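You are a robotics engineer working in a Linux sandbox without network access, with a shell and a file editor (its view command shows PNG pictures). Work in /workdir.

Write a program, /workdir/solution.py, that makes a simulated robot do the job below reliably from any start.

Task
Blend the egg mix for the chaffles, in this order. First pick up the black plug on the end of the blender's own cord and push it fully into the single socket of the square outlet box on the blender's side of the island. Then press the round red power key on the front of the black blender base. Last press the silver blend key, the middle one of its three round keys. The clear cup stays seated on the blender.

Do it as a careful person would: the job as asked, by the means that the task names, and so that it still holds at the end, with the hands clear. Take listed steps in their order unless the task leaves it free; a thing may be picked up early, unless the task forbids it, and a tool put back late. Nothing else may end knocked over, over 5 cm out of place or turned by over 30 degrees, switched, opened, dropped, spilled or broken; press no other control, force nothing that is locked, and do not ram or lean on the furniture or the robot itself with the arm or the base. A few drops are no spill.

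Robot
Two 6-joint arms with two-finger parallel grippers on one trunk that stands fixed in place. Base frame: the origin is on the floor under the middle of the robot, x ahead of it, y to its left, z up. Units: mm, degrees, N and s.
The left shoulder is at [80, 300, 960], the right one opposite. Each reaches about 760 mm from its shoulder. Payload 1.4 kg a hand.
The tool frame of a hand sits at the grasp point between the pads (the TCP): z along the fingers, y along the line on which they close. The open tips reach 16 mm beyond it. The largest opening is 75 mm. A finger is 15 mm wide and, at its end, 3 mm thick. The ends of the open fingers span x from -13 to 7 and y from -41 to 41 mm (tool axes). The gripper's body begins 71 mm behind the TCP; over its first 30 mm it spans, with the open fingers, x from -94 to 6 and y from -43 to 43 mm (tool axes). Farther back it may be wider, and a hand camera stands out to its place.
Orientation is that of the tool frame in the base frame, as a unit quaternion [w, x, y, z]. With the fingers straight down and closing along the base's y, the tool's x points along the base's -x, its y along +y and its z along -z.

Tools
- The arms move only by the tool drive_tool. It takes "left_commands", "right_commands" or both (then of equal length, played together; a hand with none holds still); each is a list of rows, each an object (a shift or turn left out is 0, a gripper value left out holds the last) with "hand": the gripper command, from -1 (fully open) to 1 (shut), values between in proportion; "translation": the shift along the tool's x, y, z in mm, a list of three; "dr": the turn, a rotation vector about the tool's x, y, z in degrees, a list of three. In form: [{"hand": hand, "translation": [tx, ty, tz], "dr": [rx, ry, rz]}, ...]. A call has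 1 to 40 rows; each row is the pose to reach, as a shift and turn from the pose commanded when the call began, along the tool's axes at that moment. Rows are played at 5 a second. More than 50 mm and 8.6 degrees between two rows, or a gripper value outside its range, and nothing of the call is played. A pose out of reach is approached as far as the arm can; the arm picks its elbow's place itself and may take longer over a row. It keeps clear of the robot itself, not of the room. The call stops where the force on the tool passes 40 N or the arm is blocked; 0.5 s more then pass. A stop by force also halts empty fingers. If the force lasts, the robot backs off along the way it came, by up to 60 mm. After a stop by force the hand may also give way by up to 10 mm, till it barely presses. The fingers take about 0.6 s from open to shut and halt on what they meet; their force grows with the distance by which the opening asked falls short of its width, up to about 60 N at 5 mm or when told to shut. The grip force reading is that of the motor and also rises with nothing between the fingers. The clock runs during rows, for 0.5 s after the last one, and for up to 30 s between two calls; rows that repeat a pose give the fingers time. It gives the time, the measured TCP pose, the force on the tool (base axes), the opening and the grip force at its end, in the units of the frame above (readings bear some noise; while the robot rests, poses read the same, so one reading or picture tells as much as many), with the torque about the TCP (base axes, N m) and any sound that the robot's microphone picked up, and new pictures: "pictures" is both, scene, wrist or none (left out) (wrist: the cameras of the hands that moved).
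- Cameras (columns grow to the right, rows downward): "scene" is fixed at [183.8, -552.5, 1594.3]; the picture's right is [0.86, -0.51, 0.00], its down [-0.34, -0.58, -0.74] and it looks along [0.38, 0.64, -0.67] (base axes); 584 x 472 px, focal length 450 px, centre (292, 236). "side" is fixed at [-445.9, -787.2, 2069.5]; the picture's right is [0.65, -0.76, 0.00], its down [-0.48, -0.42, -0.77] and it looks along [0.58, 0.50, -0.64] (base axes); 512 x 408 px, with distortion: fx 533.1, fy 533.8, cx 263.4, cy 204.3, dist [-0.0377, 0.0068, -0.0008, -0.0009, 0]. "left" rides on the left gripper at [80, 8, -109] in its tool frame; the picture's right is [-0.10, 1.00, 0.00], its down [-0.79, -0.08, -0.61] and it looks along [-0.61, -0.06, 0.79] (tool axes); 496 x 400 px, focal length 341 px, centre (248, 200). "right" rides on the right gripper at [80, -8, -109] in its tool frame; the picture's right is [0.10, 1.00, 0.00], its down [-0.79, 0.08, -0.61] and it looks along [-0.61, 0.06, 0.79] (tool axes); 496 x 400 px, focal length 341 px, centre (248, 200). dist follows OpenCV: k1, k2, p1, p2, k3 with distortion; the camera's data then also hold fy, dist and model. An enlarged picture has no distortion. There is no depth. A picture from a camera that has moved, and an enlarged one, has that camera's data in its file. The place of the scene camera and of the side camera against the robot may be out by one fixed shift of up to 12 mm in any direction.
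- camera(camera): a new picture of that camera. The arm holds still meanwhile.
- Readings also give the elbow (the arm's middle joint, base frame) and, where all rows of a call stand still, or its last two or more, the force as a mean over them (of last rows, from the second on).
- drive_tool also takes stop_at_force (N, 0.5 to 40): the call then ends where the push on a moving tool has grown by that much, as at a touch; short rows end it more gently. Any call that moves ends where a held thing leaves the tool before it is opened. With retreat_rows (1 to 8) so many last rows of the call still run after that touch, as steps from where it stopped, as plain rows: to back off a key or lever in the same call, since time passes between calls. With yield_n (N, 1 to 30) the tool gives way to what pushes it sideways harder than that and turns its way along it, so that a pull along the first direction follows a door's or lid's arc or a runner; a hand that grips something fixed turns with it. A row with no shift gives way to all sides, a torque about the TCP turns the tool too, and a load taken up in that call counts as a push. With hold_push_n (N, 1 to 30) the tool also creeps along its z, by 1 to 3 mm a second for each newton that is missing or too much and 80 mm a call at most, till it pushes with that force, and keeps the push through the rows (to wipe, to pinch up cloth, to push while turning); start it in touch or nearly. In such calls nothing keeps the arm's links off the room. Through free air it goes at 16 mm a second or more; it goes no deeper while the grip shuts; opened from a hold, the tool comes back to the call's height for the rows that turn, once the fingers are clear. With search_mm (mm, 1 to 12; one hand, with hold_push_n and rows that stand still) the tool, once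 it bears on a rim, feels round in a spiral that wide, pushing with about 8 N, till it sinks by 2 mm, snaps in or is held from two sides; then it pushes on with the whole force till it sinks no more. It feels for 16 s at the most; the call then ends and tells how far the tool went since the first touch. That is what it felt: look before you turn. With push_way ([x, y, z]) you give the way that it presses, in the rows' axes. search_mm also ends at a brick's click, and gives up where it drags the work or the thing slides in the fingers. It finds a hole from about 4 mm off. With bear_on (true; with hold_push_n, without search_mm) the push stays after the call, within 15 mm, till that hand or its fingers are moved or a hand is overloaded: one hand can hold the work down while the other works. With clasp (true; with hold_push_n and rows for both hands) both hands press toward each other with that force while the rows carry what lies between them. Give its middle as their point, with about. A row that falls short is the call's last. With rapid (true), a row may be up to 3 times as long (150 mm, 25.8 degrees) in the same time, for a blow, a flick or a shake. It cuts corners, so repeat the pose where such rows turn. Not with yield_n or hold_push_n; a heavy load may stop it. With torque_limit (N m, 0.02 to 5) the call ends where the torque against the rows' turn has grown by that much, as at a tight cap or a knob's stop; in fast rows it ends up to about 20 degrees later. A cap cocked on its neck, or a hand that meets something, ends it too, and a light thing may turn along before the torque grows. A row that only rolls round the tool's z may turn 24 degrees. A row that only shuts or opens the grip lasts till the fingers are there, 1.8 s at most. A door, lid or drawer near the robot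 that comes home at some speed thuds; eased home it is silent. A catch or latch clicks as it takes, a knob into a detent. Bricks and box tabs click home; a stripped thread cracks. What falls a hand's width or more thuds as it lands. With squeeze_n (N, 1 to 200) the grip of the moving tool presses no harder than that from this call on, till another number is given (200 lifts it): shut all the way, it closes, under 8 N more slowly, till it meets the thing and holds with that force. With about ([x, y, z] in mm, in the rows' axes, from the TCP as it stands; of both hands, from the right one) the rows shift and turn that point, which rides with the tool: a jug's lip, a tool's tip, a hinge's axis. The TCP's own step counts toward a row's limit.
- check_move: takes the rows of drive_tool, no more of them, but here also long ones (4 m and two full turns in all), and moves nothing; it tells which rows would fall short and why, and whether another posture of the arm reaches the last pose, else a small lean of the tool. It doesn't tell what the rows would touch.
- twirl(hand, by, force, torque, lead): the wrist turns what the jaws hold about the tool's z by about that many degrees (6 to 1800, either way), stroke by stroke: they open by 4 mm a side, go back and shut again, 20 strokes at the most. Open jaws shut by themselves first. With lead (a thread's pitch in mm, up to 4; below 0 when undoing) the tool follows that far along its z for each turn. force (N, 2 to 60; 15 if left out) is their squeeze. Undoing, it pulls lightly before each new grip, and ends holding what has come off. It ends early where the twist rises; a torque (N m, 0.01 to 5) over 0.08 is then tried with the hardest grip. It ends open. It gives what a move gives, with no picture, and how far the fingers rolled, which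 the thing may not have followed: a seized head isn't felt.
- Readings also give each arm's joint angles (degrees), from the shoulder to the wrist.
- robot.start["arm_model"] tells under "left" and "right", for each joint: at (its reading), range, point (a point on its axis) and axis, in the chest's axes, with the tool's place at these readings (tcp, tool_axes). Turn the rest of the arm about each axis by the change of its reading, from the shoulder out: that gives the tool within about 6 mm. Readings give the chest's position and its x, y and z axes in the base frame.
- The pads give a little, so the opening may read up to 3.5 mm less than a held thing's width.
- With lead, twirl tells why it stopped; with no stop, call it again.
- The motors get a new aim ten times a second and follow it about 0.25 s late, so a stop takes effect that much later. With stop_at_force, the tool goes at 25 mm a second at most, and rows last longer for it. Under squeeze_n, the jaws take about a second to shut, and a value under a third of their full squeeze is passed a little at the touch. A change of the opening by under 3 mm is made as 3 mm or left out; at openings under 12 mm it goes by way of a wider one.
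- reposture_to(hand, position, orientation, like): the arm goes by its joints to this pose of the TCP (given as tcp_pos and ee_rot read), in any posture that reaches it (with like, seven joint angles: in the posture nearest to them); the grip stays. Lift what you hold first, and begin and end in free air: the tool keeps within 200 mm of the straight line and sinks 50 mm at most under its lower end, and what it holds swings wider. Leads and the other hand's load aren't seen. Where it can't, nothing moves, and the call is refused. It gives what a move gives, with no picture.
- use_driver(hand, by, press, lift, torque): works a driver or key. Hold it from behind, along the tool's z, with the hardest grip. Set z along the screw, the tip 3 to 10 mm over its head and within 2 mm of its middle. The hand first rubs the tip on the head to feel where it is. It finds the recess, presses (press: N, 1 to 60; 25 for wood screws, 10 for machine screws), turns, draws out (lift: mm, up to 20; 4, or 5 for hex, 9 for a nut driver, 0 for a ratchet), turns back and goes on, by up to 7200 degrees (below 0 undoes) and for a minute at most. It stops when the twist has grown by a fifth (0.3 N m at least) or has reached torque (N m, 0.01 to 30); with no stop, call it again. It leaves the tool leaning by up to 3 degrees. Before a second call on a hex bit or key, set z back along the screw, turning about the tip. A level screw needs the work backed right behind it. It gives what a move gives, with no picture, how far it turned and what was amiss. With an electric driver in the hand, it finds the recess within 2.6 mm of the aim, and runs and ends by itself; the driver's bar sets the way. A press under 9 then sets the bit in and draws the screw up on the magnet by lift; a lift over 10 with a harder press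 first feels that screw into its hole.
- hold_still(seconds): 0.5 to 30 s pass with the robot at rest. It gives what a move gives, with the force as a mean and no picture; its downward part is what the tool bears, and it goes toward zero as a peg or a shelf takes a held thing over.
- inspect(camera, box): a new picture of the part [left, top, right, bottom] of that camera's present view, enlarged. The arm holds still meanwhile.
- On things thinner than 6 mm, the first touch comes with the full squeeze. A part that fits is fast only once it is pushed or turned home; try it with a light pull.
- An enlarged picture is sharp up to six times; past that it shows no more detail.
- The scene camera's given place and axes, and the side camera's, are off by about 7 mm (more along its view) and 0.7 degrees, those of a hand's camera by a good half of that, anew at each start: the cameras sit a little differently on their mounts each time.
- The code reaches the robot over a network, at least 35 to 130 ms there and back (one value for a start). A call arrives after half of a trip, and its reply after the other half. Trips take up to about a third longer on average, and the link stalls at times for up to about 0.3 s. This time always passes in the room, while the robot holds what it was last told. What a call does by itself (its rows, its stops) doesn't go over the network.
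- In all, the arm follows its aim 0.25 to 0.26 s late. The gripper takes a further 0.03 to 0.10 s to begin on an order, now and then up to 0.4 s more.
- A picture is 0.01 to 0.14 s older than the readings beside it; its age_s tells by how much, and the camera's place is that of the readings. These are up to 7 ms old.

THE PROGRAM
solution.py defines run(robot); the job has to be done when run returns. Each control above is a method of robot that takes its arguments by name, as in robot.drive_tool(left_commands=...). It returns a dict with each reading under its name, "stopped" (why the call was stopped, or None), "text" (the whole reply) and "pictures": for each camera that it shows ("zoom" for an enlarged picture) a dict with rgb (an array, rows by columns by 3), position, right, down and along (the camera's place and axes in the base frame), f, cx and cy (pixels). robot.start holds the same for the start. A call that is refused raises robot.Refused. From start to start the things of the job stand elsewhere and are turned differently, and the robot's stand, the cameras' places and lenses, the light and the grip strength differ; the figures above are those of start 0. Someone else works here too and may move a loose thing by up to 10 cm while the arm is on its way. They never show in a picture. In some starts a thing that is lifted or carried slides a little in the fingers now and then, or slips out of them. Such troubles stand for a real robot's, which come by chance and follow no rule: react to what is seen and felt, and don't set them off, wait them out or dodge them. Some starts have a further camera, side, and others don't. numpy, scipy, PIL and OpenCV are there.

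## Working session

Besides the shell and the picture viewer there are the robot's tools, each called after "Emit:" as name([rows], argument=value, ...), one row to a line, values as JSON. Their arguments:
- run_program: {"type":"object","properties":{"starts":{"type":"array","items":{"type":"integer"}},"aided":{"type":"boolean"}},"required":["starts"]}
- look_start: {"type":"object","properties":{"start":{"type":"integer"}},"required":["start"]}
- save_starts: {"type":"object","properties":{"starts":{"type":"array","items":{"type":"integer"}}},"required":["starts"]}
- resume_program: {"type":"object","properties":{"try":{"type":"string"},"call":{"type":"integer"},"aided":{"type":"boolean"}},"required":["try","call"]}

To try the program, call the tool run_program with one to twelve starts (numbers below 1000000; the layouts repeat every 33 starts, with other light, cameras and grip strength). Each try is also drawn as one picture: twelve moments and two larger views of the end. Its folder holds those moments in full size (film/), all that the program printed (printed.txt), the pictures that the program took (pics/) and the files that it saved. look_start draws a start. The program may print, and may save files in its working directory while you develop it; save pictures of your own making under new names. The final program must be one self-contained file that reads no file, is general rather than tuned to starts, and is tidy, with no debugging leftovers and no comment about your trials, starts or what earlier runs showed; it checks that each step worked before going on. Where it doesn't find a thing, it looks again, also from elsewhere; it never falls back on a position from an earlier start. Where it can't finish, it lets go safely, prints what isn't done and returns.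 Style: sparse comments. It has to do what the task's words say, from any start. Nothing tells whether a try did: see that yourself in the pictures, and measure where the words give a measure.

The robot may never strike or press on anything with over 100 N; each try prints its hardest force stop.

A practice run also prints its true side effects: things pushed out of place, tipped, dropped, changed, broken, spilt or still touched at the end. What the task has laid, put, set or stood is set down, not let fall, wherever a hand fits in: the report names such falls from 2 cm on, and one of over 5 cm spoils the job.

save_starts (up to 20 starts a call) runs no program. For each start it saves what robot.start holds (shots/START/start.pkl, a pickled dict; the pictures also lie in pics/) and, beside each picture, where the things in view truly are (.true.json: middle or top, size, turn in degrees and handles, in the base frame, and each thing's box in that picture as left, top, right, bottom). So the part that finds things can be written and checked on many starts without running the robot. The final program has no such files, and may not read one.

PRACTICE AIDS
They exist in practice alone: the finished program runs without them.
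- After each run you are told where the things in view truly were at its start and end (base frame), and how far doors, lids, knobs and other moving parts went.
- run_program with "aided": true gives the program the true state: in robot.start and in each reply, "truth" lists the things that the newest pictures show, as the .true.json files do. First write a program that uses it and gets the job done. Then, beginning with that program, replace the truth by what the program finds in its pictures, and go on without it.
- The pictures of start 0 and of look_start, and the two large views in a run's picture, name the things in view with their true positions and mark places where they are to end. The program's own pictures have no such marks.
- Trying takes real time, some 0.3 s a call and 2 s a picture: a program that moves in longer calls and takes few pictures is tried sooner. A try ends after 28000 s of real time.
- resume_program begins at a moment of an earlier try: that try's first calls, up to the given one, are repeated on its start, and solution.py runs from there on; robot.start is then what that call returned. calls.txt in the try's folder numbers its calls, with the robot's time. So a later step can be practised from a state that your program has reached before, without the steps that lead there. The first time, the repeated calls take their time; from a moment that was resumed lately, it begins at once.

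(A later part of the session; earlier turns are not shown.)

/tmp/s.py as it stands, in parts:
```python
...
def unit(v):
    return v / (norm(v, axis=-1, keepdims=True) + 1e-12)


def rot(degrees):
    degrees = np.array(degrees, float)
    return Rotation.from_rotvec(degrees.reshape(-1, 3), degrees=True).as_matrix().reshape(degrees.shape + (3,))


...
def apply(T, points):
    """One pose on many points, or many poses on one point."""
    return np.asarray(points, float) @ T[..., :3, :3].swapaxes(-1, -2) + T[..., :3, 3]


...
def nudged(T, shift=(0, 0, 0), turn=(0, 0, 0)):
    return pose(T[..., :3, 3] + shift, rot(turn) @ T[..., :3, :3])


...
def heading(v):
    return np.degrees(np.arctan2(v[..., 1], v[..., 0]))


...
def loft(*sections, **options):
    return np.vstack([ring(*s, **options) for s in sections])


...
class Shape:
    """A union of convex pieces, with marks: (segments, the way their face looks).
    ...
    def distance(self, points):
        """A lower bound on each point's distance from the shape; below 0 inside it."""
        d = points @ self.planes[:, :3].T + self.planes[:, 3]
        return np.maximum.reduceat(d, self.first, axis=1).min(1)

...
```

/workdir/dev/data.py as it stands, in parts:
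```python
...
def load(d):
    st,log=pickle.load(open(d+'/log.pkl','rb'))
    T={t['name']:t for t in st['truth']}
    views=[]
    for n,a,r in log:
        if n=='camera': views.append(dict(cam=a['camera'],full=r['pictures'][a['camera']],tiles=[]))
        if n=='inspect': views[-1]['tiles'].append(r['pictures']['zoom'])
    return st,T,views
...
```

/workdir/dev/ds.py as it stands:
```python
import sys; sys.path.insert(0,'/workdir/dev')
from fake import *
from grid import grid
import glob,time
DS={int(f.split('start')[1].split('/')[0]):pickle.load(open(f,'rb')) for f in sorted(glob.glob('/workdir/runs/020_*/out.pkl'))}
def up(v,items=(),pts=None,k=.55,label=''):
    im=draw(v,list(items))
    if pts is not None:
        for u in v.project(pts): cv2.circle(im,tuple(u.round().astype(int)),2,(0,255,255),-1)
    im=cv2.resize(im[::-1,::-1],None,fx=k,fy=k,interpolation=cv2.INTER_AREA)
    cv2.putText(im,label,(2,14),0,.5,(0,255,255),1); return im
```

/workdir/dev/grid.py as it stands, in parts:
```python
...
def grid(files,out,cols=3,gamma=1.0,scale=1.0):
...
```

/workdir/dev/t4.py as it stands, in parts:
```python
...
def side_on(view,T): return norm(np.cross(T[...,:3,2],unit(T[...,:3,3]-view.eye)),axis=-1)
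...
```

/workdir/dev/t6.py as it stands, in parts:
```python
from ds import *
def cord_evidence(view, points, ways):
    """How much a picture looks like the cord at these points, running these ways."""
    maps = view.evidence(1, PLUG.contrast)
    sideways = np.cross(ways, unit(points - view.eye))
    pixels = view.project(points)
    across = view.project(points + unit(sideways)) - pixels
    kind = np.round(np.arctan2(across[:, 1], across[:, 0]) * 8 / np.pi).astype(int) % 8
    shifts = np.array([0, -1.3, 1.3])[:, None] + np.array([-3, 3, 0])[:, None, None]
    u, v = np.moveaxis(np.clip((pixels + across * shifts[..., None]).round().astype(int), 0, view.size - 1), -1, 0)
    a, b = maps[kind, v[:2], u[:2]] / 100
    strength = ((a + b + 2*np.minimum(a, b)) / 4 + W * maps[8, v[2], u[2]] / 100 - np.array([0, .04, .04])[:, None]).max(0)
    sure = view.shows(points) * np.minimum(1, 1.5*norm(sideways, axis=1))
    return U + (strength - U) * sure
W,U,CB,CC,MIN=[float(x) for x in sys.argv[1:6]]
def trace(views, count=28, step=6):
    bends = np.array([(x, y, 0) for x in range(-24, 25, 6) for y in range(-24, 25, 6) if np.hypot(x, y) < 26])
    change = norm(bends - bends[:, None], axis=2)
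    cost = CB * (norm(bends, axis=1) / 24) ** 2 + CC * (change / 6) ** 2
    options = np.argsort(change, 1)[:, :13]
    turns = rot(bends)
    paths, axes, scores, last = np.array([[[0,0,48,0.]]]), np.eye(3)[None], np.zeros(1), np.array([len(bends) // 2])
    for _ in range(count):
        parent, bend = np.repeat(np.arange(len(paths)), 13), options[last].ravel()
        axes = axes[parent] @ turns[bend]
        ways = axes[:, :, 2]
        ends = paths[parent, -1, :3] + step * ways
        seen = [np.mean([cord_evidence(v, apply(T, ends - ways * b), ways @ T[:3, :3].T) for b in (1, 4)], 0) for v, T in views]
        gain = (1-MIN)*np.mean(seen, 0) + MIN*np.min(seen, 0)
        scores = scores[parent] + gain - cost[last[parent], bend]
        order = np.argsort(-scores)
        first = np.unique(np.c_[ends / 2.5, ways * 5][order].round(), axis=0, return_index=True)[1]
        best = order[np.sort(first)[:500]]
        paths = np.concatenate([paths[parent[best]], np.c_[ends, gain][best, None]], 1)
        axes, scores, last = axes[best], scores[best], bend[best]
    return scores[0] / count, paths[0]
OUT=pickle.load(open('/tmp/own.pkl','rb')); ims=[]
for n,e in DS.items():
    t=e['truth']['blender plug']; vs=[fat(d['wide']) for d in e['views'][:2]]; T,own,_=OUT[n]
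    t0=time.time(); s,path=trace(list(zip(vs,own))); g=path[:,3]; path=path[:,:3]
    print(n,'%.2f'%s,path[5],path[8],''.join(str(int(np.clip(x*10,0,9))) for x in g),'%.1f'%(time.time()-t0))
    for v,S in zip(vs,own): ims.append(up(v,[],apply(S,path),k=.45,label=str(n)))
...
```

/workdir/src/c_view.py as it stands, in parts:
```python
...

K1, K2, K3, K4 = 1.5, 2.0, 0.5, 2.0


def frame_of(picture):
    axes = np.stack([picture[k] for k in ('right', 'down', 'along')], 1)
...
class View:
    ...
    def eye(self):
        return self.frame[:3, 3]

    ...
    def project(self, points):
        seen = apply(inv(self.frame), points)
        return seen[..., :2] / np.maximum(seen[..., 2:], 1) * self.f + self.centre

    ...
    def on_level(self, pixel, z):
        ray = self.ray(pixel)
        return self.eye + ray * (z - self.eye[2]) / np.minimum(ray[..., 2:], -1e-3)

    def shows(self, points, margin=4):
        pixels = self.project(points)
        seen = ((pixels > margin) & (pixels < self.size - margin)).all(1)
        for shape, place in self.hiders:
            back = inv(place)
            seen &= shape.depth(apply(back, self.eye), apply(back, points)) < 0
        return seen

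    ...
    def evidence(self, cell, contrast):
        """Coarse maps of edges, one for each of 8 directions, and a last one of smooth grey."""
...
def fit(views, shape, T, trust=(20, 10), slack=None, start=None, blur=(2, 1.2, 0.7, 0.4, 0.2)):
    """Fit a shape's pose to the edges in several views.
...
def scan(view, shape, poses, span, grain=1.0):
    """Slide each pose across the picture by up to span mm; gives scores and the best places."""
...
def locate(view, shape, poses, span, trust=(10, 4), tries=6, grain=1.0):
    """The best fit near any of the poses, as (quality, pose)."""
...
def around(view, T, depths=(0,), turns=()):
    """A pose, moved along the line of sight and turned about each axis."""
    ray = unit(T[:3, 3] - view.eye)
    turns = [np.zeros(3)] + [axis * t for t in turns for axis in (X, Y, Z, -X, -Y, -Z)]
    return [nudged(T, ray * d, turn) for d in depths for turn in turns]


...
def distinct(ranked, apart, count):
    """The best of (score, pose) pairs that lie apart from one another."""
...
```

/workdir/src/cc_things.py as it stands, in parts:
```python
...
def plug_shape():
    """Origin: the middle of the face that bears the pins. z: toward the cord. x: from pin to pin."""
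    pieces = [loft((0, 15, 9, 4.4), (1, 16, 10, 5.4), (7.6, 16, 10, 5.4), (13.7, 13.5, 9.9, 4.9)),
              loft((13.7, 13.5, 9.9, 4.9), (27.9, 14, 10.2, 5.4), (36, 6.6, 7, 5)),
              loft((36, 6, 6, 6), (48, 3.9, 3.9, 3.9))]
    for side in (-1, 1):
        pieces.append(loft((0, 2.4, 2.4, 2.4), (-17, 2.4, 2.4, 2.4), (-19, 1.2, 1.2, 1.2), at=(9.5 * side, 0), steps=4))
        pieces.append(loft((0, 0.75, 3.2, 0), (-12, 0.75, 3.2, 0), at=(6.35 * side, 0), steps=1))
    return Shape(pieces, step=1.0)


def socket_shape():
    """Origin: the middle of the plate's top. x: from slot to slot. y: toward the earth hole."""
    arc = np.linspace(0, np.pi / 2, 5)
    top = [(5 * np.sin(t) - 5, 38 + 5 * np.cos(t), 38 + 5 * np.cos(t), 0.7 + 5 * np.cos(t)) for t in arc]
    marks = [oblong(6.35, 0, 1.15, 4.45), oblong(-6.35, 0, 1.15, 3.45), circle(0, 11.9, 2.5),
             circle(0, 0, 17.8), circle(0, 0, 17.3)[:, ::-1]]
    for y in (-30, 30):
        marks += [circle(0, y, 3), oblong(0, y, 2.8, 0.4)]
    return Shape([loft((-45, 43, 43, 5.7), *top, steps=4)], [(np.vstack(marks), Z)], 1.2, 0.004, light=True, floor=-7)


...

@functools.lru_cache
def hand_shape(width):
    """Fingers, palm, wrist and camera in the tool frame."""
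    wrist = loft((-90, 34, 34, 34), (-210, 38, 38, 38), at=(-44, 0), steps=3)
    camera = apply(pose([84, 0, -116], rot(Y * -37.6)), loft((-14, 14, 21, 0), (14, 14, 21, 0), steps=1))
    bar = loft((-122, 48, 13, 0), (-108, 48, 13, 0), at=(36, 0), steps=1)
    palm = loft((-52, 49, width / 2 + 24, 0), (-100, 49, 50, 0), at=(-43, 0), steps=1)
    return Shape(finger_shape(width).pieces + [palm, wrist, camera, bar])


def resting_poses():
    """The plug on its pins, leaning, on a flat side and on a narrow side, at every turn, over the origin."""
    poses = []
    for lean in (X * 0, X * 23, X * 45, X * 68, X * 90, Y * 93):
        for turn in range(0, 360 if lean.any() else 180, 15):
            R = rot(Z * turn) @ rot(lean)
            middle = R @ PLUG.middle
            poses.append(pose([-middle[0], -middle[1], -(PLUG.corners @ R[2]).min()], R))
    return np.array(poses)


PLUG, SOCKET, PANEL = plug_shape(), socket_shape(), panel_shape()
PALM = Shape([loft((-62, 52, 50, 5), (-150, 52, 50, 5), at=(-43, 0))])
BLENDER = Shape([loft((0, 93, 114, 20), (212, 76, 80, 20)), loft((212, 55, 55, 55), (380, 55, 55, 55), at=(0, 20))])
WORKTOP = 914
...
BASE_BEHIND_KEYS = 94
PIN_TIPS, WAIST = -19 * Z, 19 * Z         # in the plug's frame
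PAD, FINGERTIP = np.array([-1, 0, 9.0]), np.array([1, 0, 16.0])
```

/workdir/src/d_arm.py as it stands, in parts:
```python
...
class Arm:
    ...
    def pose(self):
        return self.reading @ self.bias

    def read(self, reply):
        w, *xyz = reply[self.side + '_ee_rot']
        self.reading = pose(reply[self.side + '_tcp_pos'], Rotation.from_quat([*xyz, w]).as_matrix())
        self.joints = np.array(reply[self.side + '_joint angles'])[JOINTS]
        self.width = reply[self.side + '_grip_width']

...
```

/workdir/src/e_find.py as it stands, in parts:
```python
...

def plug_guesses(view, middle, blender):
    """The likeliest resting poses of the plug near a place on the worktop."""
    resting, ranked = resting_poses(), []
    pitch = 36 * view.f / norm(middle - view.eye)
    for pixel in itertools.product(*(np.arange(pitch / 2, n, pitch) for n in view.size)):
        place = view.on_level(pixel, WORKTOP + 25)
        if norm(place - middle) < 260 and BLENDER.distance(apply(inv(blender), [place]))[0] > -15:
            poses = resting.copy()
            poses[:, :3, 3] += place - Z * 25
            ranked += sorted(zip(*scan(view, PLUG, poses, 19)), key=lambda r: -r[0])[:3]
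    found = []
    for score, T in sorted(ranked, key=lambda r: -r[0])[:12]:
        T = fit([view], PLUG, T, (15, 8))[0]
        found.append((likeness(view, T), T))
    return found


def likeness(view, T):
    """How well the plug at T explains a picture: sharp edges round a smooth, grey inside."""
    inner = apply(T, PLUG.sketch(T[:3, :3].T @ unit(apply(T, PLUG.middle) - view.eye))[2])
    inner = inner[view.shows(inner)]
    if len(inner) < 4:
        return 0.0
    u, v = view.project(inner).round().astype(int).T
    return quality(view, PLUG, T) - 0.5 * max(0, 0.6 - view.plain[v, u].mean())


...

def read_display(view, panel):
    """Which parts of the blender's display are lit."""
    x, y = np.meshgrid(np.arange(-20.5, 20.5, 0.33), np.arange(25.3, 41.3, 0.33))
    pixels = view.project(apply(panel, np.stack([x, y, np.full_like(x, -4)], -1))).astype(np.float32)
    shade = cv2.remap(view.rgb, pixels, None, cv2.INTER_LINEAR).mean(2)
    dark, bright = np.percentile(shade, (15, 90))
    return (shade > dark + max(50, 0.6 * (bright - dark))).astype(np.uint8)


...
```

```bash
cd /workdir; cp -r src dev/src_v1; python - <<'EOF'
import re
def sub(f,a,b,n=1):
    t=open(f).read(); assert a in t,(f,a); open(f,'w').write(t.replace(a,b) if n==0 else t.replace(a,b,n))
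f='src/c_view.py'
sub(f,"K1, K2, K3, K4 = 1.5, 2.0, 0.5, 2.0\n\n\n","")
sub(f,"K4 *","2 *"); sub(f,"K1 *","1.5 *"); sub(f,"K2 *","2 *"); sub(f,"K3 *","0.5 *")
f='src/cc_things.py'
sub(f,"""    top = [(5 * np.sin(t) - 5, 38 + 5 * np.cos(t), 38 + 5 * np.cos(t), 0.7 + 5 * np.cos(t)) for t in arc]
""","""    top = [(2.5 * np.sin(t) - 3, 39.5 + r, 39.5 + r, r) for t, r in zip(arc, 2.5 * np.cos(arc))]
""")
sub(f,"""    return Shape([loft((-45, 43, 43, 5.7), *top, steps=4)], [(np.vstack(marks), Z)], 1.2, 0.004, light=True, floor=-7)
""","""    groove = np.array([[(36, -40.5, -8.4), (-36, -40.5, -8.4)]])
    marks = [(np.vstack(marks), Z)] + [(groove @ R.T, -R[:, 1]) for R in rot(np.outer(range(0, 360, 90), Z))]
    return Shape([loft((-45, 42, 42, 2.5), *top, steps=4)], marks, 1.2, 0.004, light=True, floor=-6)
""")
sub(f,'z: toward the cord. x: from pin to pin."""','z: toward the cord. x: the way the cord bends."""')
t=open(f).read(); a=t.index('def resting_poses'); b=t.index('PLUG, SOCKET, PANEL =')
open(f,'w').write(t[:a]+'''@functools.lru_cache
def resting_poses():
    """The plug on its pins, leaning and lying, at every turn, over the origin."""
    turns = [rot(Z * turn) for turn in range(0, 180, 15)]
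    for lean, spin in itertools.product((23, 45, 68, 92), (0, 45, 90, 135)):
        count = int(24 * np.sin(np.radians(lean)) ** 0.5)
        turns += [rot(Z * turn * 360 / count) @ rot(X * lean) @ rot(Z * spin) for turn in range(count)]
    R = np.array(turns)
    return pose(np.c_[-R[:, :2] @ PLUG.middle, -(R[:, 2] @ PLUG.corners.T).min(1)], R)


'''+t[b:])
sub(f,"PLUG, SOCKET, PANEL =","PLUG, SOCKET, PANEL =")
sub(f,"PIN_TIPS, WAIST = -19 * Z, 19 * Z         # in the plug's frame\n","PIN_TIPS, WAIST = -19 * Z, 19 * Z         # in the plug's frame\nHALF_TURN = pose(R=rot(Z * 180))\n")

f='src/e_find.py'
t=open(f).read(); a=t.index('def plug_guesses'); b=t.index('def likeness')
open(f,'w').write(t[:a]+'''def side_on(view, T):
    """1 where the plug is seen from its side, 0 where from an end."""
    return norm(np.cross(T[..., :3, 2], unit(T[..., :3, 3] - view.eye)), axis=-1)


def plug_guesses(view, middle, blender):
    """The likeliest resting poses of the plug near a place on the worktop."""
    ranked = []
    pitch = 36 * view.f / norm(middle - view.eye)
    for pixel in itertools.product(*(np.arange(pitch / 2, n, pitch) for n in view.size)):
        place = view.on_level(pixel, WORKTOP + 25)
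        if norm(place - middle) < 260 and BLENDER.distance(apply(inv(blender), [place]))[0] > -15:
            poses = nudged(resting_poses(), place - Z * 25)
            scores, poses = scan(view, PLUG, poses[side_on(view, poses) > 0.6], 19, 1.5)
            ranked += [(scores[i], poses[i]) for i in np.argsort(-scores)[:3]]
    fits = [fit([view], PLUG, T, (15, 8))[0] for _, T in sorted(ranked, key=lambda r: -r[0])[:16]]
    return [(likeness(view, T), T) for T in fits if side_on(view, T) > 0.5]


'''+t[b:])
sub(f,'def read_display','''def cord_evidence(view, points, ways):
    """How much a picture looks like the cord at these points, running these ways."""
    maps = view.evidence(1, PLUG.contrast)
    sideways = np.cross(ways, unit(points - view.eye))
    pixels = view.project(points)
    across = view.project(points + unit(sideways)) - pixels
    kind = np.round(np.arctan2(across[:, 1], across[:, 0]) * 8 / np.pi).astype(int) % 8
    shifts = np.add.outer([-3, 3, 0], [0, -1.3, 1.3])[..., None, None]
    u, v = np.moveaxis(np.clip((pixels + across * shifts).round().astype(int), 0, view.size - 1), -1, 0)
    a, b = maps[kind, v[:2], u[:2]] / 100
    strength = (a + b + 2 * np.minimum(a, b)) / 4 + 0.003 * maps[8, v[2], u[2]] - [[0], [0.04], [0.04]]
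    sure = view.shows(points) * np.minimum(1, 1.5 * norm(sideways, axis=1))
    return 0.25 + (strength.max(0) - 0.25) * sure


def trace_cord(views, plugs, count=26, step=6):
    """Follow the cord from the plug, which each view sees at its own pose.

    Gives points in the plug's frame, and the evidence for each.
    """
    bends = np.array([(x, y, 0) for x in range(-24, 25, 6) for y in range(-24, 25, 6) if np.hypot(x, y) < 26])
    change = norm(bends - bends[:, None], axis=2)
    cost = 0.05 * (norm(bends, axis=1) / 24) ** 2 + 0.02 * (change / 6) ** 2
    options, turns = np.argsort(change, 1)[:, :13], rot(bends)
    paths, axes, scores, last = np.array([[[0, 0, 48, 1.0]]]), np.eye(3)[None], np.zeros(1), np.array([len(bends) // 2])
    for _ in range(count):
        parent, bend = np.repeat(np.arange(len(paths)), 13), options[last].ravel()
        axes = axes[parent] @ turns[bend]
        ways = axes[:, :, 2]
        ends = paths[parent, -1, :3] + step * ways
        seen = np.mean([[cord_evidence(view, apply(T, ends - ways * back), ways @ T[:3, :3].T) for back in (1, 4)]
                        for view, T in zip(views, plugs)], 1)
        gain = (seen.mean(0) + seen.min(0)) / 2
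        scores = scores[parent] + gain - cost[last[parent], bend]
        order = np.argsort(-scores)
        best = order[np.sort(np.unique(np.c_[ends / 2.5, ways * 5][order].round(), axis=0, return_index=True)[1])[:500]]
        paths = np.concatenate([paths[parent[best]], np.c_[ends, gain][best, None]], 1)
        axes, scores, last = axes[best], scores[best], bend[best]
    return paths[0, 1:, :3], paths[0, 1:, 3]


def match_plug(views, guess):
    """Fit the plug near a guess in the views of two hands, whose poses agree only roughly.

    Gives how well it matches, and its pose as each view sees it.
    """
    own = [locate(view, PLUG, around(view, guess, (-20, 0, 20), (6,)), 28, (10, 5))[1] for view in views]
    own = fit(views, PLUG, guess, (30, 15), [(7, 2.5)] * len(views), own, blur=(1.2, 0.7, 0.4))[1]
    return np.mean([likeness(view, T) for view, T in zip(views, own)]), own


def read_display''')
EOF
cd dev; cat > t11.py <<'EOF'
from ds import *
G=pickle.load(open('/tmp/g1_1.5.pkl','rb')); ims=[]
for n,e in DS.items():
    t=e['truth']['blender plug']; c=np.array(t['centre'],float)
    tv=[min([fat(t) for t in d['tiles']],key=lambda v:abs(v.project(c)[0]-248)) for d in e['views'][:2]]
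    wv=[fat(d['wide']) for d in e['views'][:2]]
    g=distinct([x[:2] for x in G[n][0]+G[n][1] if x[0]>.4],35,4); out=[]
    for s,T in g:
        off=norm(apply(T,Z*14.5)-c); vs=wv if off<35 else tv
        t0=time.time(); m,own=match_plug(vs,T); p,ev=trace_cord(vs,own)
        out.append(f"{'*' if off<35 else ''}{s:.2f} {[int(100*likeness(v,S)) for v,S in zip(vs,own)]} c{ev[:12].mean():.2f}"+(f" hook {heading(own[0][:3,0]*p[4,0]):.0f}/{(t['yaw']+360)%360-180:.0f} x{abs(p[4,0]):.0f}" if off<35 else ''))
        if off<35 and len(out)==1:
            for v,S in zip(vs,own): ims.append(up(v,[],apply(S,p),k=.4,label=str(n)))
    print(n,' | '.join(out),'%.1f'%(time.time()-t0),flush=True)
grid(ims,'../view/a.png',8)
EOF
python t11.py
```

```text
33 *0.82 [66, 86] c0.55 hook 172/168 x11 | 0.59 [62, 0] c0.33 | 0.55 [0, 57] c0.28 | 0.52 [56, 0] c0.25 1.5
35 *0.67 [71, 81] c0.43 hook 56/58 x9 | *0.63 [71, 81] c0.46 hook 56/58 x9 | 0.60 [58, 32] c0.31 | 0.55 [32, 51] c0.28 1.0
36 *0.79 [80, 83] c0.45 hook -64/-64 x10 | 0.63 [57, 40] c0.23 | 0.60 [54, 23] c0.31 | 0.52 [0, 52] c0.28 1.0
37 *0.80 [80, 74] c0.48 hook 114/112 x9 | 0.61 [29, 57] c0.34 | 0.56 [16, 63] c0.28 | 0.54 [25, 60] c0.27 1.3
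46 *0.75 [79, 80] c0.50 hook 149/149 x9 | 0.68 [69, 9] c0.28 | 0.60 [58, 0] c0.27 | 0.58 [26, 55] c0.33 1.1
47 *0.69 [75, 75] c0.52 hook 31/33 x10 | 0.61 [58, 20] c0.31 | 0.59 [56, 13] c0.29 | 0.57 [61, 24] c0.28 1.3
48 0.59 [43, 64] c0.31 | 0.58 [0, 56] c0.25 | 0.57 [43, 55] c0.25 | 0.57 [62, 29] c0.33 1.0
50 *0.74 [55, 84] c0.40 hook -137/-127 x7 | 0.64 [64, 30] c0.34 | 0.61 [52, 49] c0.20 | 0.60 [54, 59] c0.29 1.4
51 *0.85 [82, 84] c0.38 hook -60/-51 x10 | 0.64 [64, 14] c0.27 | *0.63 [40, 61] c0.30 hook 36/-51 x11 | 0.57 [60, 9] c0.25 1.3
53 *0.81 [71, 86] c0.51 hook -178/-171 x10 | *0.67 [66, 45] c0.34 hook 140/-171 x16 | 0.62 [41, 62] c0.32 | 0.56 [57, 34] c0.31 1.2
61 *0.77 [73, 78] c0.44 hook 69/71 x11 | 0.68 [48, 76] c0.41 | *0.61 [60, 59] c0.30 hook 53/71 x15 | 0.61 [60, 13] c0.25 1.4
63 *0.80 [83, 85] c0.50 hook -115/-118 x6 | 0.60 [58, 38] c0.28 | 0.60 [57, 24] c0.30 | 0.58 [59, 0] c0.25 1.3
```

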